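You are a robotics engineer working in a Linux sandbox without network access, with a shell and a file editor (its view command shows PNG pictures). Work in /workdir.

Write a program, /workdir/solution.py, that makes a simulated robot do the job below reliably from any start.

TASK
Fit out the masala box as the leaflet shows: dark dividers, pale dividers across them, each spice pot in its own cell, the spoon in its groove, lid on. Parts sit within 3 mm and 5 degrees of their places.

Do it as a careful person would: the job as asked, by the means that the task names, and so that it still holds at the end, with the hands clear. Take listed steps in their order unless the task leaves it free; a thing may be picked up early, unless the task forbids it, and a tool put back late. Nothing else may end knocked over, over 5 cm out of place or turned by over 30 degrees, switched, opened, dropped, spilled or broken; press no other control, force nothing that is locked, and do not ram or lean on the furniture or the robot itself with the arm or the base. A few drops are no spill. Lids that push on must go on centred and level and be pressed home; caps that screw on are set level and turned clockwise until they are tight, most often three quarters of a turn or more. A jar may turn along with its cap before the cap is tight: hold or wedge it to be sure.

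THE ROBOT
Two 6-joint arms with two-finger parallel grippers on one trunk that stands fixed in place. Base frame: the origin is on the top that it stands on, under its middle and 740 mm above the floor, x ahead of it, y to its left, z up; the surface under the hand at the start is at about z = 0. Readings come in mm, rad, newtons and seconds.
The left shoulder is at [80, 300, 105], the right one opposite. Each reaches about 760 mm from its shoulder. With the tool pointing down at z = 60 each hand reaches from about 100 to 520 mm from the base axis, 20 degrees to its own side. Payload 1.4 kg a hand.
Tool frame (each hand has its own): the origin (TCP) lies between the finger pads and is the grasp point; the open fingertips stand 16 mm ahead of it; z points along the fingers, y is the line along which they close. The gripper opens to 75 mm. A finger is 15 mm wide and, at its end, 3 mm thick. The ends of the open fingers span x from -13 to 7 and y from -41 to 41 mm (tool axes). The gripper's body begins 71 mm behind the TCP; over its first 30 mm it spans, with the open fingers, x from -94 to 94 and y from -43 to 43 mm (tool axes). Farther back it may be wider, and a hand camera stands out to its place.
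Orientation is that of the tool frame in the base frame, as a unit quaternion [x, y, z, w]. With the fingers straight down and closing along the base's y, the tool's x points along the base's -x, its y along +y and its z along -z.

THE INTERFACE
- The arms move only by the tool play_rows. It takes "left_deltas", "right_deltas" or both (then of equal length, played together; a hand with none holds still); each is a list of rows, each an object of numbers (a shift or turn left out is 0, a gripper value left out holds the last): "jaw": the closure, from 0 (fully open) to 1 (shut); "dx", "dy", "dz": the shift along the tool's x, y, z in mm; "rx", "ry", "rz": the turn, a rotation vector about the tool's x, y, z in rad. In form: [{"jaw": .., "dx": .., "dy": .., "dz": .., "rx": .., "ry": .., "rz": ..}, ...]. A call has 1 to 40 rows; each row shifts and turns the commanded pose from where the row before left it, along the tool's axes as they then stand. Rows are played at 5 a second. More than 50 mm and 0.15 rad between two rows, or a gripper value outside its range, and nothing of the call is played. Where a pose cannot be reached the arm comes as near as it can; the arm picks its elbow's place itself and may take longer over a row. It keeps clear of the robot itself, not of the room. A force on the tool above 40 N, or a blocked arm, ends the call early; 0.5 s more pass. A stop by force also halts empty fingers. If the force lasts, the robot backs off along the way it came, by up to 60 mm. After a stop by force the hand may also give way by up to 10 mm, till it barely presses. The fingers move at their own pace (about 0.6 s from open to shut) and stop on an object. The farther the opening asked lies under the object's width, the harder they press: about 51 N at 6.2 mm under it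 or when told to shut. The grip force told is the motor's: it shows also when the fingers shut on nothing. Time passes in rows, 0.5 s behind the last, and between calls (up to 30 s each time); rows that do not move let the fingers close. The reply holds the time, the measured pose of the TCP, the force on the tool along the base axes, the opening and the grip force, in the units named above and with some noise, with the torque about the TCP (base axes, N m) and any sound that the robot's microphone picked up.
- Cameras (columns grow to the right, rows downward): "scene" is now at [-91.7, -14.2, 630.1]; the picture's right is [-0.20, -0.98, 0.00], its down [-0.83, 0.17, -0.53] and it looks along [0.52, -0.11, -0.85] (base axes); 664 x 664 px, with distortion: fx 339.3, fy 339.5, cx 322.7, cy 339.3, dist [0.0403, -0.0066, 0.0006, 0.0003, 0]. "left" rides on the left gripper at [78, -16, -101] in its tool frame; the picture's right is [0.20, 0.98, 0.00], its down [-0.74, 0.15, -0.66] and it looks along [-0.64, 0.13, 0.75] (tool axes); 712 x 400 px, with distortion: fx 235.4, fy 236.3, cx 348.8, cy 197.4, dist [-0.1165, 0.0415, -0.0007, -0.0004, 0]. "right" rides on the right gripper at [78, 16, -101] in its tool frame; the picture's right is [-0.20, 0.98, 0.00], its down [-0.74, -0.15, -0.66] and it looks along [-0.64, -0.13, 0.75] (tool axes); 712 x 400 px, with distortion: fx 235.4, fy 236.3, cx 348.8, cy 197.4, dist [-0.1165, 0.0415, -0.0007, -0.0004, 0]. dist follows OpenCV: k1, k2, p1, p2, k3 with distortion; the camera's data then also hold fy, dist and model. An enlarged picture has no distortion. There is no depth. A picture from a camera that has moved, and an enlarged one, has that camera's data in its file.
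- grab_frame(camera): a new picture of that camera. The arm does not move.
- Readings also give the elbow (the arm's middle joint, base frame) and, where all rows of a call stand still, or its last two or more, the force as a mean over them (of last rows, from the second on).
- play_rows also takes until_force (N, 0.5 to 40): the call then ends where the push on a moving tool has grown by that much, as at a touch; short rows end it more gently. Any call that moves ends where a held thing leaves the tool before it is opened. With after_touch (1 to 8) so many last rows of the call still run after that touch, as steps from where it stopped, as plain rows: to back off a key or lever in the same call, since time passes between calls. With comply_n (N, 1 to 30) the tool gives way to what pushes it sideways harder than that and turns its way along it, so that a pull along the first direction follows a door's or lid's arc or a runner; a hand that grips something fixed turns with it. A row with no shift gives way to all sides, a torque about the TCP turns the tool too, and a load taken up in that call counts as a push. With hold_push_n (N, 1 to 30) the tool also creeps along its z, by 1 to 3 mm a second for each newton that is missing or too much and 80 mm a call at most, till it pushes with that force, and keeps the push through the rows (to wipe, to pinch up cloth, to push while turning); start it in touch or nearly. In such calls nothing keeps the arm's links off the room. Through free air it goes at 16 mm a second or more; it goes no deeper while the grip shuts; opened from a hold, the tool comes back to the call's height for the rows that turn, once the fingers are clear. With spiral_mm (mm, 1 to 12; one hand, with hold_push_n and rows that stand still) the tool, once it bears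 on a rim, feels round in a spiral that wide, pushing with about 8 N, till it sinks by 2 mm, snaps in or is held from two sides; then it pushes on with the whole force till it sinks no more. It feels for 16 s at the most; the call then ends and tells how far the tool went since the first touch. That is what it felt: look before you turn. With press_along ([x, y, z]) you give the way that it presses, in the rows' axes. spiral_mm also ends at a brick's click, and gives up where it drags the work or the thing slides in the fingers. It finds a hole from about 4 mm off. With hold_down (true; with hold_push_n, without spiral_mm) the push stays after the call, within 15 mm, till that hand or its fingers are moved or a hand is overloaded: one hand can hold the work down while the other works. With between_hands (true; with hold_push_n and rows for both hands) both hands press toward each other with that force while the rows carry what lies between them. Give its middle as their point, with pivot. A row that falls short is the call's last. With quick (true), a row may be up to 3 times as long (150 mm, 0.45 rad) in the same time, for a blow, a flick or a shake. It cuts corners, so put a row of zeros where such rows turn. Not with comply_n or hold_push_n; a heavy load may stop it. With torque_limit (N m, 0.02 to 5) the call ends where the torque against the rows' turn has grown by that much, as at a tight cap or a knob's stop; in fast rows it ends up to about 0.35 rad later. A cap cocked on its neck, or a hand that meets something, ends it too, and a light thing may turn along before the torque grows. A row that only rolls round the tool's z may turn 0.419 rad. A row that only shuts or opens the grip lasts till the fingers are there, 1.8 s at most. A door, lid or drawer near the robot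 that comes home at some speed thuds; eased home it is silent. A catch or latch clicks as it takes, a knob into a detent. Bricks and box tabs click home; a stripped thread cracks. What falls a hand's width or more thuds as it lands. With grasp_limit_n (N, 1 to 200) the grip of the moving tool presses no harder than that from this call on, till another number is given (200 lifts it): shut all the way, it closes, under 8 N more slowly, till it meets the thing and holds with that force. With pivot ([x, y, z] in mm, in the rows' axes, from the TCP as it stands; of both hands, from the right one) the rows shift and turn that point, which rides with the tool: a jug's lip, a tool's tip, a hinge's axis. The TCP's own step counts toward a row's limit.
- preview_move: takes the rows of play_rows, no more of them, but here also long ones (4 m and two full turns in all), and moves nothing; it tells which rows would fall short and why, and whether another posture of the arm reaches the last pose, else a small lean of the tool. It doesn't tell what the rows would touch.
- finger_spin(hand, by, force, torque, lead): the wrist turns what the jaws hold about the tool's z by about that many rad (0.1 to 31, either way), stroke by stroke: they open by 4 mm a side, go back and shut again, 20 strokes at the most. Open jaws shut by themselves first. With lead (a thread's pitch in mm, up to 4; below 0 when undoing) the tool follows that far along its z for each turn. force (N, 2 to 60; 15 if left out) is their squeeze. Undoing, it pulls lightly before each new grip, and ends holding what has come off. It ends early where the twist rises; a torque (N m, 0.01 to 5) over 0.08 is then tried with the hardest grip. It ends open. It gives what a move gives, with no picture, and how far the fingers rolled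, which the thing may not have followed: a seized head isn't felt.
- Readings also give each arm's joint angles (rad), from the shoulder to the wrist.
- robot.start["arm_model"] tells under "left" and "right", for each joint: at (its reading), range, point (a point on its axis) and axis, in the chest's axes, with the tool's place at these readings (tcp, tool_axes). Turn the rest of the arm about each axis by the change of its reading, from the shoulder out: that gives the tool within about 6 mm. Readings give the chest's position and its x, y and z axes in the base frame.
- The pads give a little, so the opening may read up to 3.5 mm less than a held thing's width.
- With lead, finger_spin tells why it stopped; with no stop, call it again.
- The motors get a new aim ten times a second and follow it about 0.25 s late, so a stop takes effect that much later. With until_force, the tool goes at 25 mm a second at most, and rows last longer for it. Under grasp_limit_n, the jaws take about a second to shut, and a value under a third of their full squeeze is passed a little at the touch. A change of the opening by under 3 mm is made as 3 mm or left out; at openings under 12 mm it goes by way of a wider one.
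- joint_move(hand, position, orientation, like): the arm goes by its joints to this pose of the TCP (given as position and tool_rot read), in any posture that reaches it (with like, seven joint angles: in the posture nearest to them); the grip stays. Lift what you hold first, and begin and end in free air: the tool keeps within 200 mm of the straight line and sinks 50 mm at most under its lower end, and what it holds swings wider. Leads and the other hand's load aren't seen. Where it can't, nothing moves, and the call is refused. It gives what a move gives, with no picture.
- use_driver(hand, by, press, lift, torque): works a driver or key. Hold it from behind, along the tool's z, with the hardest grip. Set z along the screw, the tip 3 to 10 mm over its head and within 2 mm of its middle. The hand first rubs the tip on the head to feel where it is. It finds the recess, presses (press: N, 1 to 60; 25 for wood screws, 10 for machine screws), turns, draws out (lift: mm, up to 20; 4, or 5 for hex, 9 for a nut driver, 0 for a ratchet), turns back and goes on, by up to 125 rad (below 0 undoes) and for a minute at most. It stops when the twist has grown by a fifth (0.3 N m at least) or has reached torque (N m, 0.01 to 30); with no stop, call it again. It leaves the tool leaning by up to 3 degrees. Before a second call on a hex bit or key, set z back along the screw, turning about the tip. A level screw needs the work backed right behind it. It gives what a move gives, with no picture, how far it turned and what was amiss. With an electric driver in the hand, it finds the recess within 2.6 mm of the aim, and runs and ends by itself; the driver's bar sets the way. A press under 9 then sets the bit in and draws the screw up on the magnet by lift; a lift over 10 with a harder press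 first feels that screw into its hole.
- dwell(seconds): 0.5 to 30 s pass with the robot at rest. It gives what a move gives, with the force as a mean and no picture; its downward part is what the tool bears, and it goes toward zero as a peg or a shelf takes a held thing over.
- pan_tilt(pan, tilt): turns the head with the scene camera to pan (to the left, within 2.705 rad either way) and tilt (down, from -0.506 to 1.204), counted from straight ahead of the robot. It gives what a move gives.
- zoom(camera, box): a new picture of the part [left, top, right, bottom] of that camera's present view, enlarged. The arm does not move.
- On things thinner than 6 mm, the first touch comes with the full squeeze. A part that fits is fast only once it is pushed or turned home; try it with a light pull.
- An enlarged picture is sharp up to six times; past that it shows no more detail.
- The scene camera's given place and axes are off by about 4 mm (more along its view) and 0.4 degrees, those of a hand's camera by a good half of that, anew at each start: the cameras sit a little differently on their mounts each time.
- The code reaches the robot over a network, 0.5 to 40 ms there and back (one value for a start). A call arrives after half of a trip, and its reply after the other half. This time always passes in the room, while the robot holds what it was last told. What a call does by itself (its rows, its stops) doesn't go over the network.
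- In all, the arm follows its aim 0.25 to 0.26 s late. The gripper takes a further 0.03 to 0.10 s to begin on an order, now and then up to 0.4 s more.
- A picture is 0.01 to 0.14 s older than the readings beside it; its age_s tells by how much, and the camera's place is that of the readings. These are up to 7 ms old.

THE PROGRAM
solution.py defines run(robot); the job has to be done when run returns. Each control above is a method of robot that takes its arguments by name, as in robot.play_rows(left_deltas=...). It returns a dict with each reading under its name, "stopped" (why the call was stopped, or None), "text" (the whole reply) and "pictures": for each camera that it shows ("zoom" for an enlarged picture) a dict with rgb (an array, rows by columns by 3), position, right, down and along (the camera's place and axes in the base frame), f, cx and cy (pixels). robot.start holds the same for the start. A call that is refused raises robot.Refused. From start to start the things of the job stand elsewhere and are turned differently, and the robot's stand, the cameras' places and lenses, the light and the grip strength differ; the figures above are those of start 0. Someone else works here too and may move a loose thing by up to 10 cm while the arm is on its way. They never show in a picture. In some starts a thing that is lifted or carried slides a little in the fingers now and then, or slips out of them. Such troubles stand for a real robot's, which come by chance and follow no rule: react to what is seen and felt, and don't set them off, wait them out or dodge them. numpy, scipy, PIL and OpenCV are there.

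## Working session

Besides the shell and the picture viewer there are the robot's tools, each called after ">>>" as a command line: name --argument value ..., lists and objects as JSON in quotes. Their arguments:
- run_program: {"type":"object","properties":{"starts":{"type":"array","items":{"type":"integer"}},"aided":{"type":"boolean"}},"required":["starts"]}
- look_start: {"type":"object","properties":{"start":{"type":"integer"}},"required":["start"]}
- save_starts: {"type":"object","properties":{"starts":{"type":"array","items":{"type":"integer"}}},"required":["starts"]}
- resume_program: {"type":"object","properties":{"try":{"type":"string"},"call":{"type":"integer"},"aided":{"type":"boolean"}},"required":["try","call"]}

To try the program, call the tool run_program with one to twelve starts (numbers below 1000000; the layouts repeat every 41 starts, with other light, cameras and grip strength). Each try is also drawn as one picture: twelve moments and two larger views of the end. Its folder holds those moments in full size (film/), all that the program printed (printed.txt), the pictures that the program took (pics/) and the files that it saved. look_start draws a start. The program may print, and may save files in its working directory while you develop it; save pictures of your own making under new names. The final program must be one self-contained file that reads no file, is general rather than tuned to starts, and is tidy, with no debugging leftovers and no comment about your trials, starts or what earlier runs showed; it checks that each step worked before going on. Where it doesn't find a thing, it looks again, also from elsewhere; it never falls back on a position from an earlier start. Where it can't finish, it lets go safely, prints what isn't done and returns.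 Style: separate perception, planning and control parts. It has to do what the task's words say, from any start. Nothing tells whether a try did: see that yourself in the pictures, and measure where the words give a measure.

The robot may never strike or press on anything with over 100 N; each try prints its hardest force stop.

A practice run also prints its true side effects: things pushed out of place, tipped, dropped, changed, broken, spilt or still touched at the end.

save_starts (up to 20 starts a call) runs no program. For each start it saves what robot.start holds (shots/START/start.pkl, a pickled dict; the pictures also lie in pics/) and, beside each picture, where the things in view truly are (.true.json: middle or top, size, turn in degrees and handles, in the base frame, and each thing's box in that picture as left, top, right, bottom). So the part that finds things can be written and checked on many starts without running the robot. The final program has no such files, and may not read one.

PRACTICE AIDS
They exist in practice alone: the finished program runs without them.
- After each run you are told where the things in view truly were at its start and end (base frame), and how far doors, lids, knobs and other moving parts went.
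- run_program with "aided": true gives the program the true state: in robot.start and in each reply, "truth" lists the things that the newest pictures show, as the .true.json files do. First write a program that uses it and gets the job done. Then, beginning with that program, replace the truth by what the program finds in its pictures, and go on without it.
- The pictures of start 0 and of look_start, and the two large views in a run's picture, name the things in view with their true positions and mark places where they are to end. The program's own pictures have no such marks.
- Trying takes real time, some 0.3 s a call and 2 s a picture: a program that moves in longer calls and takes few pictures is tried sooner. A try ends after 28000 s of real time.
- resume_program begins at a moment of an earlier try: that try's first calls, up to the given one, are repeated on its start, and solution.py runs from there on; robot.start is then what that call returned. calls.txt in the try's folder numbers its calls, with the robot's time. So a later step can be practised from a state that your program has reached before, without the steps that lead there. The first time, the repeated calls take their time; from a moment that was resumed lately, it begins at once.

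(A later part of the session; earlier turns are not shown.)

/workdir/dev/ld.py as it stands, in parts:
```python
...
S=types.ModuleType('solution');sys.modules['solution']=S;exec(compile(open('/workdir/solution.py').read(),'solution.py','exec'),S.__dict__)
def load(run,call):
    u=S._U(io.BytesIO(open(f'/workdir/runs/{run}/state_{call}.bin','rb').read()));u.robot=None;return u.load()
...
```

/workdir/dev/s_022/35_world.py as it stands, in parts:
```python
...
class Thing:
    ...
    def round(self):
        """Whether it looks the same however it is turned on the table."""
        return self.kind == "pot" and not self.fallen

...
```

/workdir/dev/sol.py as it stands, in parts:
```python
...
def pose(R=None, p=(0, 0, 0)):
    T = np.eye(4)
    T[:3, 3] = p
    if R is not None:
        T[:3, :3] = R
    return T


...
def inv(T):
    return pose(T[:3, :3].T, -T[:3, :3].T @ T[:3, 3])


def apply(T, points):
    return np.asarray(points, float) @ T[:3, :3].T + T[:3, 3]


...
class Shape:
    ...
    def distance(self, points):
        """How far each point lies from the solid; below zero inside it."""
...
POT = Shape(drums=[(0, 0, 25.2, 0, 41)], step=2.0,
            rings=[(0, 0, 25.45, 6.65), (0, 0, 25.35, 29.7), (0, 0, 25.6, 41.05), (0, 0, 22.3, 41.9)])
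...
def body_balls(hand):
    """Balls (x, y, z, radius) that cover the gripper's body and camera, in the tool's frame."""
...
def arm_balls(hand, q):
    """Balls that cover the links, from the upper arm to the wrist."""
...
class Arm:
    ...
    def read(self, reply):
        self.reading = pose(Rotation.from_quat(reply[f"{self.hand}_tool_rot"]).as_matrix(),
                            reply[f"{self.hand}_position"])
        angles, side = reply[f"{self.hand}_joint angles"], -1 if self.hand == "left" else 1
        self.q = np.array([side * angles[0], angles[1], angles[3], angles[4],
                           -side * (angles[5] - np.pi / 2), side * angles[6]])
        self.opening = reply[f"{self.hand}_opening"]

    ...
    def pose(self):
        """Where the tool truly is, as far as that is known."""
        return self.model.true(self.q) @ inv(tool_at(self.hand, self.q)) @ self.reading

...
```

```bash
cd /workdir/dev; cat s/80_job.py
```

```text
# ======================================================================================
# The job
# ======================================================================================

class Job:
    # Sideways offsets for one try after another at putting a thing in, in units of its play.
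    NUDGES = ((0, 0), (0, 0), (0.9, 0), (-0.9, 0), (0, 0.9), (0, -0.9))
    ATTEMPTS, ROUNDS = 7, 3

    def __init__(self, robot):
        self.world = World()
        self.arms = {hand: Arm(hand, robot.start, self.world.estimate) for hand in HANDS}
        self.eyes = Eyes(robot, self.arms, self.world)
        self.planner = Planner(self.world, self.arms)
        self.hands = Hands(robot, self.arms, self.planner)
        self.troubled, self.targets = False, {}

    # ---- getting to know the table ----

    def prepare(self):
        for arm in self.arms.values():
            self.eyes.calibrate_mount(arm.camera)
        self.eyes.survey(self.eyes.overview())
        self.search(self.world.things)

    def park(self):
        for arm in sorted(self.arms.values(), key=lambda arm: arm.pose[2, 3]):
            if self.world.load(arm):
                self.hands.travel(arm, self.planner.aside(arm))
            elif not arm.parked:
                self.hands.travel(arm, arm.park)

    def visit(self, arm, stances, most):
        """Takes an empty hand to so many of these stances as it can reach, and yields at each."""
        for q in stances:
            if most and self.hands.can_reach(arm, q):
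                self.hands.travel(arm, q, FULL_OPENING)
                most -= 1
                yield

    def lookouts(self, things):
        """Yields pictures from ever other places in which to look for these things."""
        self.park()
        for pan in (0, 0.4, -0.4):
            yield self.eyes.overview(pan)
        if not any(self.world.load(arm) for arm in self.arms.values()):
            last_seen = [thing.last_seen[:3, 3] for thing in things if not thing.known and thing.last_seen is not None]
            for arm, point in self.planner.sweep(last_seen):
                for _ in self.visit(arm, self.planner.viewpoints(arm, point), 1):
                    yield self.eyes.picture(arm.camera)

    def search(self, things):
        """Looks round until these things are known. Returns those that were not found."""
        if not all(thing.known for thing in things):
            for view in self.lookouts(things):
                self.eyes.survey(view)
                if all(thing.known for thing in things):
                    break
        return [thing for thing in things if not thing.known]

    def take_stock(self):
        """Checks from afar that all that stands on the table is still where it was, and looks for what is not."""
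        self.park()
        whole = self.eyes.overview()
        for thing in self.world.standing():
            if self.eyes.shown(whole, thing) > 0.7:
                if self.eyes.locate(self.eyes.look(self.eyes.scene, thing), thing) is None:
                    log(f'   gone {thing.name}')
                    self.world.lose(thing)
        self.eyes.survey(whole)
        self.troubled = False

    def calibrate(self, arm):
        if not arm.calibrated:
            done = 0
            for _ in self.visit(arm, self.planner.viewpoints(arm, self.world.box.pose[:3, 3]), 5):
                done += self.eyes.calibrate_arm(arm.camera)
                if done == 3:
                    break
            arm.calibrated = True

    def sight(self, arm, stand, view=None, nudged=0.2):
        """Where the hand's camera sees a thing that stands on the table and may have been nudged."""
        stand.nudged(nudged)
        seen = self.eyes.locate(view or self.eyes.look(arm.camera, stand), stand)
        if seen is None:
            self.world.lose(stand)
            raise Trouble(f"the {stand.name} is not where it was")
        return seen

    # ---- taking ----

    def look_closer(self, thing):
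        """Has the nearer hand's camera overlook a thing, which tells how high it lies."""
        arm = self.planner.nearer_arm(thing.pose[:3, 3])
        self.calibrate(arm)
        for _ in self.visit(arm, self.planner.viewpoints(arm, thing.pose[:3, 3]), 1):
            view = self.eyes.look(arm.camera, thing)
            if self.eyes.shown(view, thing) > 0.5:
                self.sight(arm, thing, view)

    def choose(self, thing, target):
        """The planner's best transfer among those that the robot says it can make."""
        if thing.astray:
            self.look_closer(thing)
        for _ in range(20):
            transfer = self.planner.next_transfer(thing, self.world.box, target)
            arm, hover = transfer.arm, HANDLING[thing.kind].hover + 10
            if not arm.calibrated:
                self.calibrate(arm)
            elif not self.hands.can_work(arm, thing.pose @ transfer.grip, PICK_HOVER):
                self.planner.bar(arm, thing.pose @ transfer.grip)
            elif not self.hands.can_work(arm, transfer.goal @ transfer.grip, hover):
                self.planner.bar(arm, transfer.goal @ transfer.grip)
            else:
                return transfer
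        raise Trouble(f"no arm can get at the {thing.name}")

    def grasp(self, thing, transfer, tool):
        """Brings the open fingers down round a thing and shuts them. A pose where they can't get down is barred."""
        arm = transfer.arm
        try:
            if not self.hands.go(arm, tool, 10) or arm.pose[2, 3] - tool[2, 3] > 8:
                raise Trouble(f"the fingers do not get down to the {thing.name}")
            self.hands.settle(arm, tool, 1.5, 1.8, 1.5, 3)
        except Trouble:
            self.planner.bar(arm, tool)
            raise
        self.hands.jaws(arm, 0)
        if abs(arm.opening + 1 - (POT_HEIGHT if transfer.endwise else HANDLING[thing.kind].width)) > 3:
            self.hands.jaws(arm, approach_opening(thing))
            raise Trouble(f"the fingers missed the {thing.name}")

    def take(self, thing, transfer):
        arm, how = transfer.arm, HANDLING[thing.kind]
        stand, place = (thing, UPRIGHT) if thing.base is None else (thing.base, thing.place)
        near = how.holds[0][1] + 10 + 20 * np.sin(lean_of(thing.pose) / 2)
        self.hands.travel_over(arm, thing.pose @ transfer.grip, PICK_HOVER, approach_opening(thing))
        at = self.sight(arm, stand) @ place
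        self.hands.go(arm, over(at @ transfer.grip, near))
        at = self.sight(arm, stand) @ place
        self.hands.settle(arm, over(at @ transfer.grip, near), 1.5, 6, 1.5)
        self.grasp(thing, transfer, at @ transfer.grip)
        if thing.kind != "pot":
            at = self.sight(arm, stand, self.eyes.picture(arm.camera), 1.5) @ place
        stand.nudged(1.0)
        thing.gripped = inv(arm.pose) @ at if transfer.endwise else centred(thing, inv(arm.pose) @ at)
        thing.put(arm, thing.gripped)
        self.hands.lift(arm, PICK_HOVER + SAG)
        self.check_grip(arm)

    def lost_grip(self, arm):
        """Whether the hand's load has slipped out; it is then no longer known."""
        thing = self.world.load(arm)
        lost = thing is not None and arm.opening < 0.45 * HANDLING[thing.kind].width
        if lost:
            self.world.lose(thing)
        return lost

    def check_grip(self, arm):
        if self.lost_grip(arm):
            raise Trouble(f"the load slipped out of the {arm.hand} hand")

    # ---- setting down ----

    def measure(self, thing, transfer, nudged=0.2):
        """Finds how the thing sits in the hand; returns its place as the hand's camera sees that."""
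        arm = transfer.arm
        self.check_grip(arm)
        view = self.eyes.picture(arm.camera)
        self.eyes.in_hand(view, thing)
        return self.sight(arm, transfer.base, view, nudged) @ transfer.target

    def line_up(self, thing, transfer, offset, play, tries=3):
        """Holds the thing at about this offset from its place; returns that place as the hand sees it."""
        for attempt in range(tries + 1):
            goal = self.measure(thing, transfer)
            beside, above = misfit(thing, thing.pose, goal @ offset)
            level = lean_of(inv(goal) @ thing.pose) < (2 if thing.kind in ("pot", "spoon") else 0.9) * DEG
            log(f'   line {v6(inv(goal) @ thing.pose)} beside {beside:.1f}')
            if attempt == tries or beside < play and level and -4 < above < 5:
                return goal
            spare = np.clip(above, -2, 3) if attempt else 0
            self.hands.go(transfer.arm, goal @ offset @ shift(z=spare) @ inv(thing.place))

    def sink(self, thing, transfer, goal, height, limit):
        """Lowers the thing to this height over the goal, wiggling it if it stays above the limit.

        Returns its place as the hand then sees it, or None if it did not come down.
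        """
        arm = transfer.arm
        home = self.hands.aim_for(arm, goal @ shift(z=(inv(goal) @ thing.pose)[2, 3]) @ inv(thing.place))
        down = raised(home, height - (inv(goal) @ thing.pose)[2, 3])
        self.hands.play(arm, straight(home, down, 3.0) + [down])
        for wiggles in (1, 2, 0):
            goal = self.measure(thing, transfer, 1.0)
            above = misfit(thing, thing.pose, goal)[1]
            log(f'   sink to {height}: over {above:.1f} limit {limit} off {v6(inv(goal) @ thing.pose)}')
            if above < limit or not wiggles:
                return goal if above < limit else None
            back = goal @ inv(grounded(inv(goal) @ thing.pose)) @ inv(goal)
            turn = 0 if thing.kind == "pot" else 0.4 * DEG * wiggles
            self.hands.wiggle(arm, raised(back @ arm.aim, -1.5), thing.place, 0.8 + 0.5 * wiggles, turn)

    def centre(self, thing, transfer, goal):
        """Slides a thing that has room in its place to the middle of it."""
        for _ in range(3):
            off = grounded(inv(goal) @ thing.pose)
            log(f'   centre {v6(inv(goal) @ thing.pose)}')
            if np.hypot(*off[:2, 3]) < 1.1:
                return
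            aim = raised(pose(None, -goal[:3, :3] @ off[:3, 3]) @ transfer.arm.aim, 0.7)
            self.hands.play(transfer.arm, [aim, aim])
            goal = self.measure(thing, transfer, 0.5)

    def insert(self, thing, transfer):
        arm, how = transfer.arm, HANDLING[thing.kind]
        if how.hover > how.entry + 12:
            goal = self.line_up(thing, transfer, shift(z=how.hover + 8), 4, 2)
            self.hands.go(arm, goal @ shift(z=how.entry + 6) @ inv(thing.place), 8)
        for nudge in self.NUDGES:
            aside = shift(*np.multiply(nudge, how.play))
            goal = self.line_up(thing, transfer, aside @ shift(z=how.entry + 6), how.play)
            above = arm.aim
            goal = self.sink(thing, transfer, goal @ aside, how.entry - 7, how.entry - 2)
            if goal is not None:
                goal = self.sink(thing, transfer, goal, -3, how.seated)
            if goal is not None:
                if thing.kind in ("pot", "spoon"):
                    self.centre(thing, transfer, goal)
                return
            self.hands.play(arm, straight(arm.aim, above, 6) + [above])
        raise Trouble(f"the {thing.name} does not go in")

    def set_down(self, thing, transfer):
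        """Puts what the hand holds into the box."""
        arm, how = transfer.arm, HANDLING[thing.kind]
        self.hands.travel_over(arm, transfer.goal @ inv(thing.place), how.hover + 10)
        thing.haunts.append((transfer.base, transfer.target))
        self.insert(thing, transfer)
        self.check_grip(arm)
        self.hands.jaws(arm, how.release)
        thing.put(transfer.base, transfer.target)
        self.hands.lift(arm, PICK_HOVER)
        self.inspect(arm, thing)

    def set_aside(self, thing, transfer):
        """Puts what the hand holds on the table."""
        arm, how = transfer.arm, HANDLING[thing.kind]
        self.hands.travel_over(arm, transfer.goal @ inv(thing.place), how.hover + 10)
        self.check_grip(arm)
        self.eyes.in_hand(self.eyes.picture(arm.camera), thing)
        tool = transfer.goal @ inv(thing.place)
        self.hands.go(arm, over(tool, 12))
        self.hands.settle(arm, over(tool, 12), 3, 3, 2)
        self.hands.go(arm, raised(tool, -3), 4)
        self.check_grip(arm)
        self.hands.jaws(arm, how.approach)
        thing.stand(grounded(transfer.goal), 3)
        self.hands.lift(arm, PICK_HOVER)
        if lean_of(transfer.goal) > 5 * DEG:  # it has tipped over or rolled
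            self.world.lose(thing)

    def unload(self, arm):
        """Sets the hand's load on any free spot."""
        thing = self.world.load(arm)
        for transfer in itertools.islice(self.planner.landings(arm, thing, inv(thing.place)), 8):
            if self.hands.can_work(arm, transfer.goal @ transfer.grip, PICK_HOVER):
                return self.set_aside(thing, transfer)
        raise Trouble(f"there is no room to put down the {thing.name}")

    def inspect(self, arm, thing):
        """Measures how a thing lies in the box."""
        view = self.eyes.picture(arm.camera)
        box = self.sight(arm, self.world.box, view, 1.0)
        seen = self.eyes.in_base(view, thing, box @ thing.place)
        if seen is None:
            self.world.lose(thing)
            raise Trouble(f"the {thing.name} does not show in its place")
        log(f'   inspect {thing.name} {v6(inv(box @ thing.place) @ seen)}')
        thing.put(self.world.box, inv(box) @ seen)

    def review(self, things):
        """Measures from afar, with the hands out of the way, how these things lie in the box."""
        if self.search([self.world.box]):
            raise Trouble("the box cannot be found")
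        self.park()
        self.eyes.overview()
        view = self.eyes.look(self.eyes.scene, self.world.box)
        box = self.eyes.locate(view, self.world.box)
        for thing in things:
            if box is not None and thing.base is self.world.box:
                seen = self.eyes.in_base(view, thing, box @ thing.place)
                if seen is not None:
                    log(f'   review {thing.name} {v6(inv(box @ thing.place) @ seen)}')
                    place = inv(box) @ seen
                    agree = np.linalg.norm(place[:3, 3] - thing.place[:3, 3]) < 2.5 and lean_of(thing.place) < 3 * DEG
                    thing.put(self.world.box, between(thing.place, place, 0.6) if agree else place)

    # ---- the whole of it ----

    def back_off(self):
        """Lifts the hands clear of the things, wherever a trouble has left them."""
        self.troubled = True
        for arm in self.arms.values():
            if arm.pose[2, 3] < 100:
                with suppress(Trouble):
                    self.hands.lift(arm, 100 - arm.pose[2, 3])
            self.lost_grip(arm)

    def bring(self, thing, target):
        """Brings one part to its place in the box, starting afresh after each trouble."""
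        box, transfer, failures, within = self.world.box, None, 0, CLOSE
        for _ in range(self.ATTEMPTS):
            try:
                if self.troubled:
                    self.take_stock()
                if self.search([box, thing]) or in_place(thing, box, target, within):
                    break
                if not isinstance(thing.base, Arm):
                    transfer, failures, within = self.choose(thing, target), 0, ROUGHLY
                    self.take(thing, transfer)
                if failures > 1 and thing.kind in ("pot", "lid"):
                    self.unload(transfer.arm)
                elif transfer.base is None:
                    self.set_aside(thing, transfer)
                else:
                    self.set_down(thing, transfer)
            except Trouble:
                failures += 1
                self.back_off()
        if isinstance(thing.base, Arm):
            raise Trouble(f"the {thing.name} could not be set down")

    def placed(self, thing, within):
        return thing in self.targets and in_place(thing, self.world.box, self.targets[thing], within)

    def complete(self, targets):
        """Brings each part to its target. One that fails is tried again after the others.

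        Parts of the same kind from earlier steps are checked along with them.
        """
        kinds = {thing.kind for thing in targets}
        limits = {thing: ALLOWED for thing in self.targets if thing.kind in kinds}
        limits.update(dict.fromkeys(targets, CLOSE))
        self.targets.update(targets)
        for _ in range(self.ROUNDS):
            left = [thing for thing, within in limits.items() if not self.placed(thing, within)]
            if not left:
                return
            for thing in left:
                checkpoint(self, thing.name)
                self.bring(thing, self.targets[thing])
            try:
                self.review(limits)
            except Trouble:
                self.back_off()

    def check_so_far(self):
        if not all(self.placed(thing, ROUGHLY) for thing in self.targets):
            raise Trouble("not all parts could be brought to their places")

    def fit_out(self):
        """The leaflet's steps, in their order."""
        world = self.world
        for kind, slots in SLOTS.items():
            if self.search([world.box, world.rack]):
                raise Trouble("the box or the divider rack cannot be found")
            self.complete(self.planner.pairing([divider for divider in world.dividers if divider.kind == kind], slots))
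            self.check_so_far()
        for row in POT_ROWS:
            self.complete({world.pots[colour]: CELLS[colour] for colour in row})
        self.check_so_far()
        self.complete({world.spoon: GROOVE})
        self.check_so_far()
        self.complete({world.lid: LID_ON})

    def clear_hands(self):
        """Puts down what a hand still holds and takes both hands out of the way."""
        for _ in range(3):
            try:
                for arm in self.arms.values():
                    if self.world.load(arm):
                        self.unload(arm)
                return self.park()
            except Trouble:
                self.back_off()
        print("The hands could not be cleared.")

    def undone(self):
        """The names of the parts that are not in their places."""
        return [thing.name for thing in self.world.things if thing.kind in HANDLING and not self.placed(thing, ALLOWED)]


def run(robot):
    job = Job(robot)
    try:
        job.prepare()
        job.fit_out()
    except Exception as trouble:  # whatever went wrong, the hands still have to let go safely
        log(traceback.format_exc())
        print(f"Stopped: {trouble}.")
        job.back_off()
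    job.clear_hands()
    undone = job.undone()
    print(f"Not in place: {', '.join(undone)}." if undone else "The masala box is fitted out.")
```

```bash
cd /workdir/dev; cat s/30_arms.py; cat ld.py; cat hook.py; ls ../runs | tail -30
```

```text
# ======================================================================================
# The arms: kinematics, bulk, and the model of what their readings leave out
# ======================================================================================

BASES = {"left": np.array([60.0, 300.0, 0.0]), "right": np.array([60.0, -300.0, 0.0])}
SHOULDER, UPPER_ARM, FOREARM, WRIST = np.array([20.0, 0, 105]), 264.0, np.array([245.0, 0, 60]), 74.0
WRIST_IN_TOOL = np.array([-44.0, 0, -166.3])
TOOL_AXES = np.array([[0, 0, 1.0], [0, 1, 0], [-1, 0, 0]])
JOINT_LOW = np.array([-2.5, -1.45, 0.42, -1.53, -1.53, -2.05])
JOINT_HIGH = np.array([2.5, 2.0, 3.0, 1.53, 1.53, 2.05])
FULL_OPENING, FINGERTIP = 75.0, 16.0


def pointing(heading, tilt=0.0):
    """The tool's axes with the fingers down, then tilted out towards the heading."""
    return rz(heading) @ ry(np.pi - tilt)


def joints_for(hand, tool):
    """The joint angles that put the tool at this pose, or None."""
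    centre = apply(tool, WRIST_IN_TOOL) - BASES[hand]
    swing = np.arctan2(centre[1], centre[0])
    M = rz(-swing) @ tool[:3, :3] @ TOOL_AXES.T
    pitch = np.arctan2(-M[2, 0], M[0, 0])
    out = np.hypot(*centre[:2]) - WRIST * np.cos(pitch) - SHOULDER[0]
    up = centre[2] + WRIST * np.sin(pitch) - SHOULDER[2]
    forearm = np.linalg.norm(FOREARM)
    cosine = (out ** 2 + up ** 2 - UPPER_ARM ** 2 - forearm ** 2) / (2 * UPPER_ARM * forearm)
    if abs(cosine) > 1:
        return None
    bend = np.arccos(cosine)
    shoulder = np.arctan2(out, up) - np.arctan2(forearm * np.sin(bend), UPPER_ARM + forearm * cosine)
    elbow = bend + np.arctan2(FOREARM[2], FOREARM[0])
    return np.array([swing, shoulder, elbow, pitch - shoulder - elbow + np.pi / 2,
                     np.arcsin(np.clip(M[1, 0], -1, 1)), np.arctan2(-M[1, 2], M[1, 1])])


def joint_room(q):
    """How far the joints are from their limits."""
    return -1.0 if q is None else min((q - JOINT_LOW).min(), (JOINT_HIGH - q).min())


def links(hand, q):
    """The places of shoulder, elbow and wrist, and the tool's pose."""
    R = rz(q[0])
    shoulder = BASES[hand] + R @ SHOULDER
    R = R @ ry(q[1])
    elbow = shoulder + R[:, 2] * UPPER_ARM
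    R = R @ ry(q[2] - np.pi / 2)
    wrist = elbow + R @ FOREARM
    R = R @ ry(q[3])
    centre = wrist + R[:, 0] * WRIST
    R = R @ rz(q[4]) @ rx(q[5]) @ TOOL_AXES
    return shoulder, elbow, wrist, pose(R, centre - R @ WRIST_IN_TOOL)


def tool_at(hand, q):
    return links(hand, q)[3]


def finger_points(opening):
    """Points on both fingers' surfaces, in the tool's frame."""
    points = []
    for z, back, thick in ((16, -5, 3), (9, -10, 4.5), (1, -16, 6), (-11, -26, 9), (-24, -38, 14),
                           (-40, -52, 19), (-55, -65, 25)):
        for x, y in ((8, 0), (8, thick), (back / 2, 0.8 * thick), (back, 0), (back, 0.5 * thick)):
            points += [(x, side * (opening / 2 + y), z) for side in (-1, 1)]
    return np.array(points, float)


def body_balls(hand):
    """Balls (x, y, z, radius) that cover the gripper's body and camera, in the tool's frame."""
    side = -1 if hand == "left" else 1
    body = np.c_[grid((-78, -37, 4), (-30, 0, 30), (-82, -108)), np.full(18, 19.0)]
    cube = grid(*[(-7.5, 7.5)] * 3) @ (rz(0.2 * side) @ ry(-41 * DEG)).T + (82, 17 * side, -105)
    return np.vstack([body, np.c_[cube, np.full(8, 9.0)],
                      [(50, 10 * side, -120, 18), (20, 0, -128, 18), (-44, 0, -130, 42), (*WRIST_IN_TOOL, 46)]])


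def arm_balls(hand, q):
    """Balls that cover the links, from the upper arm to the wrist."""
    shoulder, elbow, wrist, _ = links(hand, q)
    knee = elbow + rz(q[0]) @ ry(q[1] + q[2] - np.pi / 2) @ (60, 0, 60)
    upper = [(*(shoulder + (elbow - shoulder) * t), r) for t, r in ((0.3, 40), (0.55, 42), (0.8, 55), (1, 58))]
    lower = [(*(knee + (wrist - knee) * t), r) for t, r in ((0, 52), (0.33, 42), (0.66, 42), (1, 48))]
    return np.array(upper + lower)


class ArmModel:
    """What one arm's readings leave out.

    The unknowns are an offset of each joint, the give of shoulder, elbow and wrist under the
    arm's weight, and a shift of its base.
    """

    def __init__(self, hand, estimate):
        self.hand, self.estimate = hand, estimate
        self.unknowns = estimate.add(np.r_[np.array([1.2, 1.5, 1.5, 2.5, 2.5, 2.5, 0.7, 0.7, 0.4]) * DEG, 3, 3, 2])

    def _offsets(self, q):
        values = self.estimate.values[self.unknowns]
        shoulder, elbow, wrist, tool = links(self.hand, q)
        weight, outward = apply(tool, (-30, 0, -110)), rz(q[0])[:, 0]
        levers = np.array([(weight - joint) @ outward for joint in (shoulder, elbow, wrist)]) / (300, 300, 100)
        return values[:6] + np.r_[0, values[6:9] * levers, 0, 0]

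    def _base(self):
        return shift(*self.estimate.values[self.unknowns[9:]])

    def true(self, q):
        """Where the tool truly is when the joints read q."""
        return self._base() @ tool_at(self.hand, q + self._offsets(q))

    def joints(self, tool):
        """What the joints read when the tool truly is at this pose, or None."""
        q = joints_for(self.hand, inv(self._base()) @ tool)
        return q if q is None else q - self._offsets(q - self._offsets(q))

    def joints_toward(self, q, tool):
        """The joints that come nearest to this pose from q. To get there, the hand may lean outward a little."""
        start, outward, room = self.true(q), -rz(q[0])[:, 1], min(joint_room(q), 0.02)
        for share, lean in itertools.product((1, 0.75, 0.5, 0.25), (0, 3, 7, 12)):
            T = between(start, tool, share)
            nearer = self.joints(pose(rot(outward * lean * DEG) @ T[:3, :3], T[:3, 3]))
            if joint_room(nearer) >= room:
                return nearer
        return q


class Arm:
    """One arm as it was last read, what it was last told, and its camera."""

    def __init__(self, hand, start, estimate):
        self.hand, self.model = hand, ArmModel(hand, estimate)
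        self.read(start)
        self.camera = HandCamera(start["pictures"][hand], self)
        self.aim, self.aim_sure = self.reading, False
        self.park = np.r_[self.q[0], -30 * DEG, 74 * DEG, 46 * DEG, 0, 0]
        self.calibrated = False

    def read(self, reply):
        self.reading = pose(Rotation.from_quat(reply[f"{self.hand}_tool_rot"]).as_matrix(),
                            reply[f"{self.hand}_position"])
        angles, side = reply[f"{self.hand}_joint angles"], -1 if self.hand == "left" else 1
        self.q = np.array([side * angles[0], angles[1], angles[3], angles[4],
                           -side * (angles[5] - np.pi / 2), side * angles[6]])
        self.opening = reply[f"{self.hand}_opening"]

    @property
    def pose(self):
        """Where the tool truly is, as far as that is known."""
        return self.model.true(self.q) @ inv(tool_at(self.hand, self.q)) @ self.reading

    @property
    def parked(self):
        return np.abs(self.q - self.park).max() < 0.1

    def reading_at(self, tool):
        """What the tool's pose reads when it truly is at this pose."""
        q = self.model.joints(tool)
        if q is None:
            raise Trouble(f"the {self.hand} arm cannot reach that far")
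        return tool_at(self.hand, q)

import sys,pickle,glob,io,time,numpy as np,types
S=types.ModuleType('solution');sys.modules['solution']=S;exec(compile(open('/workdir/solution.py').read(),'solution.py','exec'),S.__dict__)
def load(run,call):
    u=S._U(io.BytesIO(open(f'/workdir/runs/{run}/state_{call}.bin','rb').read()));u.robot=None;return u.load()
np.set_printoptions(precision=2,suppress=True,linewidth=200)


# ---------------------------------- development harness ----------------------------------
import pickle, io, base64, time, traceback, sys, zlib
np.set_printoptions(precision=1, suppress=True, linewidth=200)
_LOG = []; _N = [0]; _JOB = [None]; _FITN = [0]; _SAVEFITS = [True]; _TRUTH = [None]
def log(*a):
    s = ' '.join(str(x) for x in a); _LOG.append(s)
def say(*a):
    log(*a); print(*a)
def v6(T):
    return np.r_[T[:3, 3], rotvec(T[:3, :3]) / DEG]
def xyz(T): return np.r_[T[:3, 3], yaw_of(T) / DEG, lean_of(T) / DEG]
_REC = []; _FITS = []; _PICN = [2]
_LAST = {}
def _watch(tr):
    for t in tr:
        if 'divider' in t['name'] and 'rack' not in t['name']: continue
        o = _LAST.get(t['name']); _LAST[t['name']] = t
        held = _JOB[0] is not None and any(isinstance(x.base, Arm) and x.name.split()[0 if x.kind == 'pot' else -1] in t['name'].split() for x in _JOB[0].world.things)
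        if o and not held and (np.linalg.norm(np.subtract(o['centre'], t['centre'])) > 9 or abs(o['tilt'] - t['tilt']) > 8): log(f"   TRUTH {t['name']} {o['centre']} -> {t['centre']} yaw {o['yaw']}->{t['yaw']} tilt {t['tilt']}")
class Proxy:
    def __init__(s, r): s._r = r; s.start = r.start; s.Refused = r.Refused
    def __getattr__(s, name):
        f = getattr(s._r, name)
        def call(**k):
            _N[0] += 1
            try: r = f(**k)
            except s._r.Refused as e:
                log(f'#{_N[0]} {name} REFUSED {e}'); raise
            if r.get('truth'): _watch(r['truth']); _TRUTH[0] = r['truth']
            o = f"#{_N[0]} t={r.get('clock', 0):.1f} {name} "
            if name == 'play_rows':
                h = 'left' if 'left_deltas' in k else 'right'; rows = k[h + '_deltas']
                o += f"{h[0]} n={len(rows)} jaw={[round(x['jaw'],2) for x in rows if 'jaw' in x]} {dict((a,b) for a,b in k.items() if 'deltas' not in a) or ''} p={np.array(r[h+'_position'])} F={np.array(r[h+'_ft_force'])} op={r[h+'_opening']} g={r[h+'_grasp_force']}"
            elif name in ('zoom', 'grab_frame'): o += str(list(k.values()))
            if name == 'preview_move':
                log(o + ('ok' if 'fall short' not in r['text'] else 'NO ' + r['text'][:150])); _REC.append((_N[0], name, k, r)); return r
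            if r.get('stopped'): o += ' STOPPED ' + str(r['stopped'])
            t = r.get('text', '')
            extra = [l for l in t.split('\n') if l and not any(l.startswith(p) for p in ('left_', 'right_', 'clock', 'chest', 'head pan', 'left joints allow', 'right joints allow'))]
            if name not in ('zoom', 'grab_frame') and extra: o += ' TXT ' + ' | '.join(extra)[:400]
            log(o)
            for p in r.get('pictures', {}).values(): _PICN[0] += 1; p['idx'] = _PICN[0]
            _REC.append((_N[0], name, k, {a: b for a, b in r.items() if a not in ('pictures', 'arm_model')}))
            return r
        return call
_fit_init = Fit.__init__
_NAMES = {id(v): k for k, v in list(globals().items()) if isinstance(v, Shape)}
def _fit(s, views, parts, guess, cov, others=(), starts=120):
    _fit_init(s, views, parts, guess, cov, others, starts); _FITN[0] += 1
    nm = _NAMES.get(id(parts[0][0]), 'fing') + (f'+{len(parts)-1}' if len(parts) > 1 else '')
    log(f'   fit{_FITN[0]} {nm} sc={s.score:.2f} n={s.count} moved={v6(inv(guess) @ s.pose)} at={xyz(s.pose)}')
    if len(parts) == 1 and _JOB[0] is not None:
        t = [t for t in _JOB[0].world.things if t.shape is parts[0][0] and isinstance(t.base, Arm)]
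        b = truth('wooden masala box')
        if t and b and _JOB[0].world.box.known:
            c = apply(s.pose, (0, 0, parts[0][0].bounds[:, 2].mean())); key = t[0].name.split()[0] if t[0].kind != 'lid' else 'lid'
            tt = min(truth(key) or [None], key=lambda x: x and np.linalg.norm(np.subtract(x['centre'], c)))
            if tt: _LOG[-1] += f" err(rel box)={c - _JOB[0].world.box.pose[:3, 3] - (np.subtract(tt['centre'], b[0]['centre']) + (0, 0, 17))} tilt {tt['tilt']}"
    _FITS.append(dict(n=_FITN[0], call=_N[0], name=nm, views=[(v.idx, v.camera.copy(), cv2.imencode('.png', v.covered)[1].tobytes(), v.tc) for v in views],
        parts=[(_NAMES.get(id(a)), T) for a, T in parts], others=[(_NAMES.get(id(a)), T) for a, T in s.others], guess=guess, cov=cov, starts=starts, pose=s.pose, score=s.score, count=s.count, truth=_TRUTH[0]))
_vinit = View.__init__
def _vi(s, picture, camera, tc=None): _vinit(s, picture, camera, tc); s.idx = picture.get('idx', 2); s.tc = tc
View.__init__ = _vi
Fit.__init__ = _fit
def _trace(cls, name):
    f = getattr(cls, name)
    def g(s, *a, **k):
        log(f'>> {name} ' + ' '.join(getattr(x, 'name', getattr(x, 'hand', '')) if not isinstance(x, Transfer) else f'[{x.arm.hand} tilt {np.degrees(np.arcsin(-x.grip[2,0])):.0f} cost {x.cost:.1f}]' for x in a))
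        return f(s, *a, **k)
    setattr(cls, name, g)
for _n, _f in list(vars(Job).items()):
    if callable(_f) and not _n.startswith('_') and _n not in ('measure', 'sight', 'check_grip', 'lost_grip', 'sink', 'search', 'line_up', 'lookouts', 'centre', 'visit', 'complete'): _trace(Job, _n)
_jinit = Job.__init__
def _ji(s, r): _JOB[0] = s; _jinit(s, r)
Job.__init__ = _ji
_tinit = Trouble.__init__
def _tr(s, *a): log('!! TROUBLE', *a); _tinit(s, *a)
Trouble.__init__ = _tr
_SH = {k: v for k, v in list(globals().items()) if isinstance(v, Shape)}
class _P(pickle.Pickler):
    def persistent_id(s, o):
        if isinstance(o, Proxy): return 'robot'
        if isinstance(o, Shape): return _NAMES.get(id(o))
        if isinstance(o, (View, Fit)): return 'none'
        if isinstance(o, type) and o.__module__ == Job.__module__: return 'cls:' + o.__name__
class _U(pickle.Unpickler):
    def persistent_load(s, i):
        if i == 'robot': return s.robot
        if i == 'none': return None
        return globals()[i[4:]] if i.startswith('cls:') else _SH[i]
def checkpoint(job, tag=''):
    b = io.BytesIO(); _P(b).dump(job); open(f'state_{_N[0]}.bin', 'wb').write(b.getvalue()); log(f'== checkpoint call {_N[0]} {tag}')
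def restore(robot, text, n):
    u = _U(io.BytesIO(zlib.decompress(base64.b64decode(text)))); u.robot = robot; _N[0] = n; _JOB[0] = u.load(); return _JOB[0]
def truth(name):
    return [t for t in (_TRUTH[0] or []) if name in t['name']]
_run = run
def run(robot):
    t0 = time.time(); r = Proxy(robot)
    try: globals().get('experiment', _run)(r)
    except BaseException: log(traceback.format_exc()); print(traceback.format_exc().split("\n")[-2][:100])
    for t in _TRUTH[0] or []: log('END', t['name'], t['centre'], t['yaw'], t['tilt'])
    open('log.txt', 'w').write('\n'.join(_LOG) + '\n'); pickle.dump(_REC, open('rec.pkl', 'wb')); pickle.dump(_FITS, open('fits.pkl', 'wb'))
    pickle.dump({a: b for a, b in robot.start.items() if a != 'pictures'}, open('start.pkl', 'wb'))
    print(f'calls {_N[0]} real {time.time() - t0:.0f}s')
_HELD = {}
def _held(tr):
    J = _JOB[0]
    if J is None: return
    for x in J.world.things:
        if isinstance(x.base, Arm):
            key = x.name.split()[0] if x.kind != 'lid' else 'lid'
            c = apply(x.pose, (0, 0, x.shape.bounds[:, 2].mean()))
            tt = min([t for t in tr if key in t['name'].split() and 'rest' not in t['name']] or [None], key=lambda t: t and np.linalg.norm(np.subtract(t['centre'], c)))
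            if tt:
                p = apply(inv(x.base.pose), tt['centre']); o = _HELD.get(x); _HELD[x] = p
                if o is not None and np.linalg.norm(p - o) > 3: log(f"   HELD {x.name} moved {p - o} tilt {tt['tilt']} z {tt['centre'][2]}")
        else: _HELD.pop(x, None)
_take0 = Hands._take
def _take1(s, reply):
    r = _take0(s, reply)
    if reply.get('truth'): _held(reply['truth'])
    return r
Hands._take = _take1
029_start193
029_start195
029_start196
029_start197
029_start198
029_start199
030_start134
030_start205
030_start219
030_start224
030_start225
030_start226
030_start231
030_start235
030_start241
030_start242
030_start243
030_start244
031_start247
031_start248
031_start249
031_start250
031_start251
031_start252
031_start253
031_start254
031_start259
031_start261
031_start262
031_start263
```

```bash
cd /workdir/dev; ls ../runs/031_start262 | head -50
```

```text
calls.txt
film
film.png
fits.pkl
log.txt
pics
printed.txt
rec.pkl
solution.py
start.pkl
state_1020.bin
state_112.bin
state_140.bin
state_19.bin
state_238.bin
state_285.bin
state_322.bin
state_622.bin
state_706.bin
state_739.bin
state_74.bin
state_771.bin
state_817.bin
state_853.bin
state_936.bin
state_978.bin
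```

```bash
cd /workdir/dev; grep -n "" ../runs/031_start262/log.txt | awk -F: '{print}' | grep -n -E "#(59[0-9]|60[0-9]|61[0-9]|62[0-2]) |TRUTH|TROUBLE|>> " | cut -c1-220 | sed -n 60,170p
```

```text
542:542:   TRUTH yellow turmeric pot [183.0, -339.0, 21.0] -> [183.0, -383.0, 21.0] yaw -136.0->-136.0 tilt 0
549:549:>> grasp yellow pot [right tilt -20 cost 8.4] 
554:554:>> set_down yellow pot [right tilt -20 cost 8.4]
558:558:>> insert yellow pot [right tilt -20 cost 8.4]
631:631:>> inspect right yellow pot
640:640:>> bring red pot 
641:641:>> choose red pot 
644:644:>> take red pot [right tilt 23 cost 5.3]
652:652:>> grasp red pot [right tilt 23 cost 5.3] 
657:657:>> set_down red pot [right tilt 23 cost 5.3]
661:661:>> insert red pot [right tilt 23 cost 5.3]
713:713:>> inspect right red pot
721:721:>> bring green pot 
722:722:>> choose green pot 
725:725:>> take green pot [right tilt 16 cost 2.3]
735:735:>> grasp green pot [right tilt 16 cost 2.3] 
739:739:!! TROUBLE stopped in row 5 (right hand): the held thing left the tool; the commanded pose is now the measured one
740:740:>> back_off 
743:743:>> take_stock 
744:744:>> park 
772:772:>> choose green pot 
775:775:>> take green pot [right tilt 16 cost 2.3]
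784:784:>> grasp green pot [right tilt 16 cost 2.3] 
789:789:>> set_down green pot [right tilt 16 cost 2.3]
793:793:!! TROUBLE stopped in row 10 (right hand): the held thing left the tool; the commanded pose is now the measured one
794:794:>> back_off 
795:795:>> take_stock 
796:796:>> park 
899:899:>> choose green pot 
900:900:>> look_closer green pot
901:901:>> calibrate right
909:909:>> take green pot [right tilt 50 cost 3.1]
918:918:>> grasp green pot [right tilt 50 cost 3.1] 
923:923:!! TROUBLE stopped in row 7 (right hand): the held thing left the tool; the commanded pose is now the measured one
924:924:>> back_off 
926:926:>> take_stock 
927:927:>> park 
1088:1088:>> park 
1168:1168:>> choose green pot 
1169:1169:>> look_closer green pot
1170:1170:>> calibrate right
1178:1178:!! TROUBLE the green pot is not where it was
1179:1179:>> back_off 
1180:1180:>> take_stock 
1181:1181:>> park 
1283:1283:>> choose green pot 
1284:1284:>> look_closer green pot
1285:1285:>> calibrate right
1294:1294:>> take green pot [right tilt 40 cost 27.5]
1301:1301:!! TROUBLE the green pot is not where it was
1302:1302:>> back_off 
1304:1304:>> take_stock 
1305:1305:>> park 
1407:1407:>> choose green pot 
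1408:1408:>> look_closer green pot
1409:1409:>> calibrate right
1418:1418:>> take green pot [right tilt 40 cost 27.5]
1425:1425:!! TROUBLE the green pot is not where it was
1426:1426:>> back_off 
1428:1428:>> take_stock 
1429:1429:>> park 
1531:1531:>> park 
1905:1905:#590 t=0.0 zoom ['right', [182, 142, 325, 222]]
1907:1907:#591 t=0.0 zoom ['right', [68, 104, 235, 198]]
1909:1909:#592 t=0.0 zoom ['right', [140, 127, 288, 211]]
1911:1911:#593 t=0.0 zoom ['right', [231, 26, 480, 165]]
1969:1969:>> choose green pot 
1970:1970:>> look_closer green pot
1971:1971:>> calibrate right
1972:1972:#594 t=0.0 preview_move ok
1973:1973:#595 t=0.0 preview_move ok
1974:1974:#596 t=560.2 play_rows r n=4 jaw=[0.0]  p=[ 213.6 -462.5  202.7] F=[ 2.6 -3.6  4.6] op=75.2 g=0.0
1975:1975:#597 t=0.0 zoom ['right', [255, 61, 459, 176]]
1977:1977:#598 t=0.0 preview_move ok
1978:1978:#599 t=0.0 preview_move ok
1979:1979:>> take green pot [right tilt 11 cost 32.4]
1980:1980:#600 t=0.0 preview_move ok
1981:1981:#601 t=563.6 play_rows r n=11 jaw=[0.23]  p=[ 266.2 -519.2   95.6] F=[ 2.7 -2.8  3.4] op=58.0 g=0.0
1982:1982:#602 t=0.0 zoom ['right', [194, 40, 518, 222]]
1985:1985:#603 t=564.7 play_rows r n=2 jaw=[]  p=[ 268.2 -519.7   81.1] F=[-0.4 -0.1  0.6] op=58.0 g=0.0
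1986:1986:#604 t=0.0 zoom ['right', [190, 46, 525, 234]]
1989:1989:#605 t=565.9 play_rows r n=2 jaw=[]  p=[ 270.2 -519.9   79.7] F=[0.3 0.5 1. ] op=58.0 g=0.2
1990:1990:>> grasp green pot [right tilt 11 cost 32.4] 
1991:1991:#606 t=567.6 play_rows r n=6 jaw=[]  p=[ 270.4 -520.    38. ] F=[-0.3  0.1  0.6] op=58.0 g=0.0
1992:1992:   TRUTH green cardamom pot [290.0, -457.0, 25.0] -> [271.0, -517.0, 21.0] yaw -22.0->68.0 tilt 180
1993:1993:#607 t=569.0 play_rows r n=1 jaw=[1.0]  p=[ 270.4 -520.5   37.8] F=[-0.1 -0.9  1.6] op=48.8 g=49.8
1994:1994:#608 t=571.0 play_rows r n=7 jaw=[]  p=[ 270.  -519.9   94.3] F=[-0.2 -0.2 -2.7] op=48.8 g=50.7
1995:1995:>> set_aside green pot [right tilt 11 cost 32.4]
1996:1996:#609 t=0.0 preview_move ok
1997:1997:#610 t=577.0 play_rows r n=27 jaw=[]  p=[154.5  60.7 111.3] F=[3.2 0.3 3.6] op=48.8 g=50.1
1999:1999:#611 t=0.0 grab_frame ['right']
2000:2000:#612 t=0.0 zoom ['right', [219, 101, 494, 255]]
2003:2003:   TRUTH pink rose petal pot [124.0, -69.0, 21.0] -> [125.0, -56.0, 26.0] yaw -130.0->179.0 tilt 85
2004:2004:#613 t=578.7 play_rows r n=5 jaw=[]  p=[161.6 114.3  63.1] F=[1.3 3.5 0.5] op=48.8 g=49.3
2005:2005:   TRUTH pink rose petal pot [125.0, -56.0, 26.0] -> [124.0, -66.0, 25.0] yaw 179.0->165.0 tilt 90
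2006:2006:#614 t=579.6 play_rows r n=2 jaw=[]  p=[161.2 105.9  50.5] F=[-0.7 -3.  -1.6] op=48.8 g=49.9
2007:2007:#615 t=581.1 play_rows r n=5 jaw=[]  p=[166.  120.3  49.3] F=[-1.3 -2.2  2.6] op=48.8 g=50.4
2008:2008:#616 t=582.0 play_rows r n=1 jaw=[0.0]  p=[165.6 116.8  42. ] F=[-0.8 -0.6  1.1] op=74.4 g=0.0
2010:2010:   TRUTH pink rose petal pot [124.0, -66.0, 25.0] -> [119.0, -87.0, 25.0] yaw 165.0->163.0 tilt 90
2011:2011:#617 t=583.8 play_rows r n=6 jaw=[]  p=[159.1  77.2  81.3] F=[-0.1  1.4 -0.2] op=74.4 g=0.0
2012:2012:>> review 
2013:2013:>> park 
2014:2014:#618 t=0.0 preview_move ok
2015:2015:#619 t=589.8 play_rows r n=27 jaw=[]  p=[ 315.4 -296.9  506.8] F=[0.7 0.9 0.1] op=74.4 g=0.1
2016:2016:#620 t=591.0 pan_tilt 
2017:2017:#621 t=0.0 grab_frame ['scene']
2018:2018:#622 t=0.0 zoom ['scene', [253, 267, 370, 384]]
2028:2028:>> placed yellow pot 
2029:2029:>> placed red pot 
2030:2030:>> placed green pot 
2032:2032:>> bring green pot 
```

```bash
cd /workdir/dev; cat > x1.py <<'E'
from ld import *
job=load('031_start262',322)
rec=pickle.load(open('/workdir/runs/031_start262/rec.pkl','rb'))
arm=job.arms['right']; pot=job.world.pots['pink']
print(pot.pose[:3,3])
for n,name,k,r in rec:
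    if n in (610,613,614,615,616,617):
        arm.read(r); T=arm.pose
        body=S.body_balls('right'); b=np.c_[S.apply(T,body[:,:3]),body[:,3]]
        l=S.arm_balls('right',arm.q)
        allb=np.vstack([b,l])
        g=S.POT.distance(S.apply(S.inv(pot.pose),allb[:,:3]))-allb[:,3]
        i=np.argsort(g)[:3]
        print(n,T[:3,3],'z axis',T[:3,2],'q',arm.q,[(int(j),round(g[j],1),allb[j]) for j in i], len(b))
E
python3 x1.py; ls ../runs/031_start262/film
```

```text
[120.33 -66.95   0.  ]
610 [152.99  58.94 108.3 ] z axis [ 0.14  0.79 -0.59] q [ 1.28 -0.22  2.34  0.07  0.08 -0.05] [(22, np.float64(44.9), array([116.63, -77.54,  94.87,   9.  ])), (23, np.float64(46.0), array([121.17, -63.29,  95.98,   9.  ])), (24, np.float64(47.3), array([102.47, -73.22,  97.27,   9.  ]))] 30
613 [160.18 112.78  58.51] z axis [ 0.15  0.84 -0.53] q [ 1.3   0.06  2.36 -0.31  0.07 -0.03] [(18, np.float64(9.9), array([126.34, -25.33,  49.52,   9.  ])), (22, np.float64(10.5), array([124.52, -22.5 ,  34.91,   9.  ])), (20, np.float64(15.0), array([112.13, -21.24,  52.08,   9.  ]))] 30
614 [159.74 104.24  46.17] z axis [ 0.14  0.81 -0.57] q [ 1.3   0.07  2.37 -0.28  0.07 -0.05] [(18, np.float64(-0.3), array([126.71, -34.35,  44.45,   9.  ])), (22, np.float64(0.7), array([124.92, -32.31,  29.69,   9.  ])), (20, np.float64(4.6), array([112.48, -30.21,  46.75,   9.  ]))] 30
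615 [164.54 118.69  44.51] z axis [ 0.15  0.83 -0.54] q [ 1.3   0.12  2.35 -0.35  0.07 -0.05] [(18, np.float64(14.3), array([131.53, -19.73,  37.4 ,   9.  ])), (22, np.float64(16.5), array([129.83, -17.14,  22.73,   9.  ])), (20, np.float64(17.2), array([117.28, -15.68,  39.77,   9.  ]))] 30
616 [164.12 115.14  37.3 ] z axis [ 0.15  0.82 -0.56] q [ 1.3   0.13  2.35 -0.35  0.07 -0.04] [(18, np.float64(10.7), array([130.49, -23.24,  32.75,   9.  ])), (22, np.float64(12.6), array([128.72, -20.9 ,  18.04,   9.  ])), (20, np.float64(13.8), array([116.27, -19.09,  35.12,   9.  ]))] 30
617 [157.62  75.57  77.79] z axis [ 0.15  0.8  -0.58] q [ 1.29 -0.11  2.39 -0.11  0.07 -0.05] [(22, np.float64(12.5), array([120.97, -60.63,  62.45,   9.  ])), (23, np.float64(13.8), array([125.54, -46.4 ,  63.77,   9.  ])), (24, np.float64(14.8), array([106.8 , -56.3 ,  64.82,   9.  ]))] 30
00_0s.png
01_49s.png
02_102s.png
03_194s.png
04_291s.png
05_411s.png
06_494s.png
07_590s.png
08_642s.png
09_840s.png
10_947s.png
11_1047s.png
```

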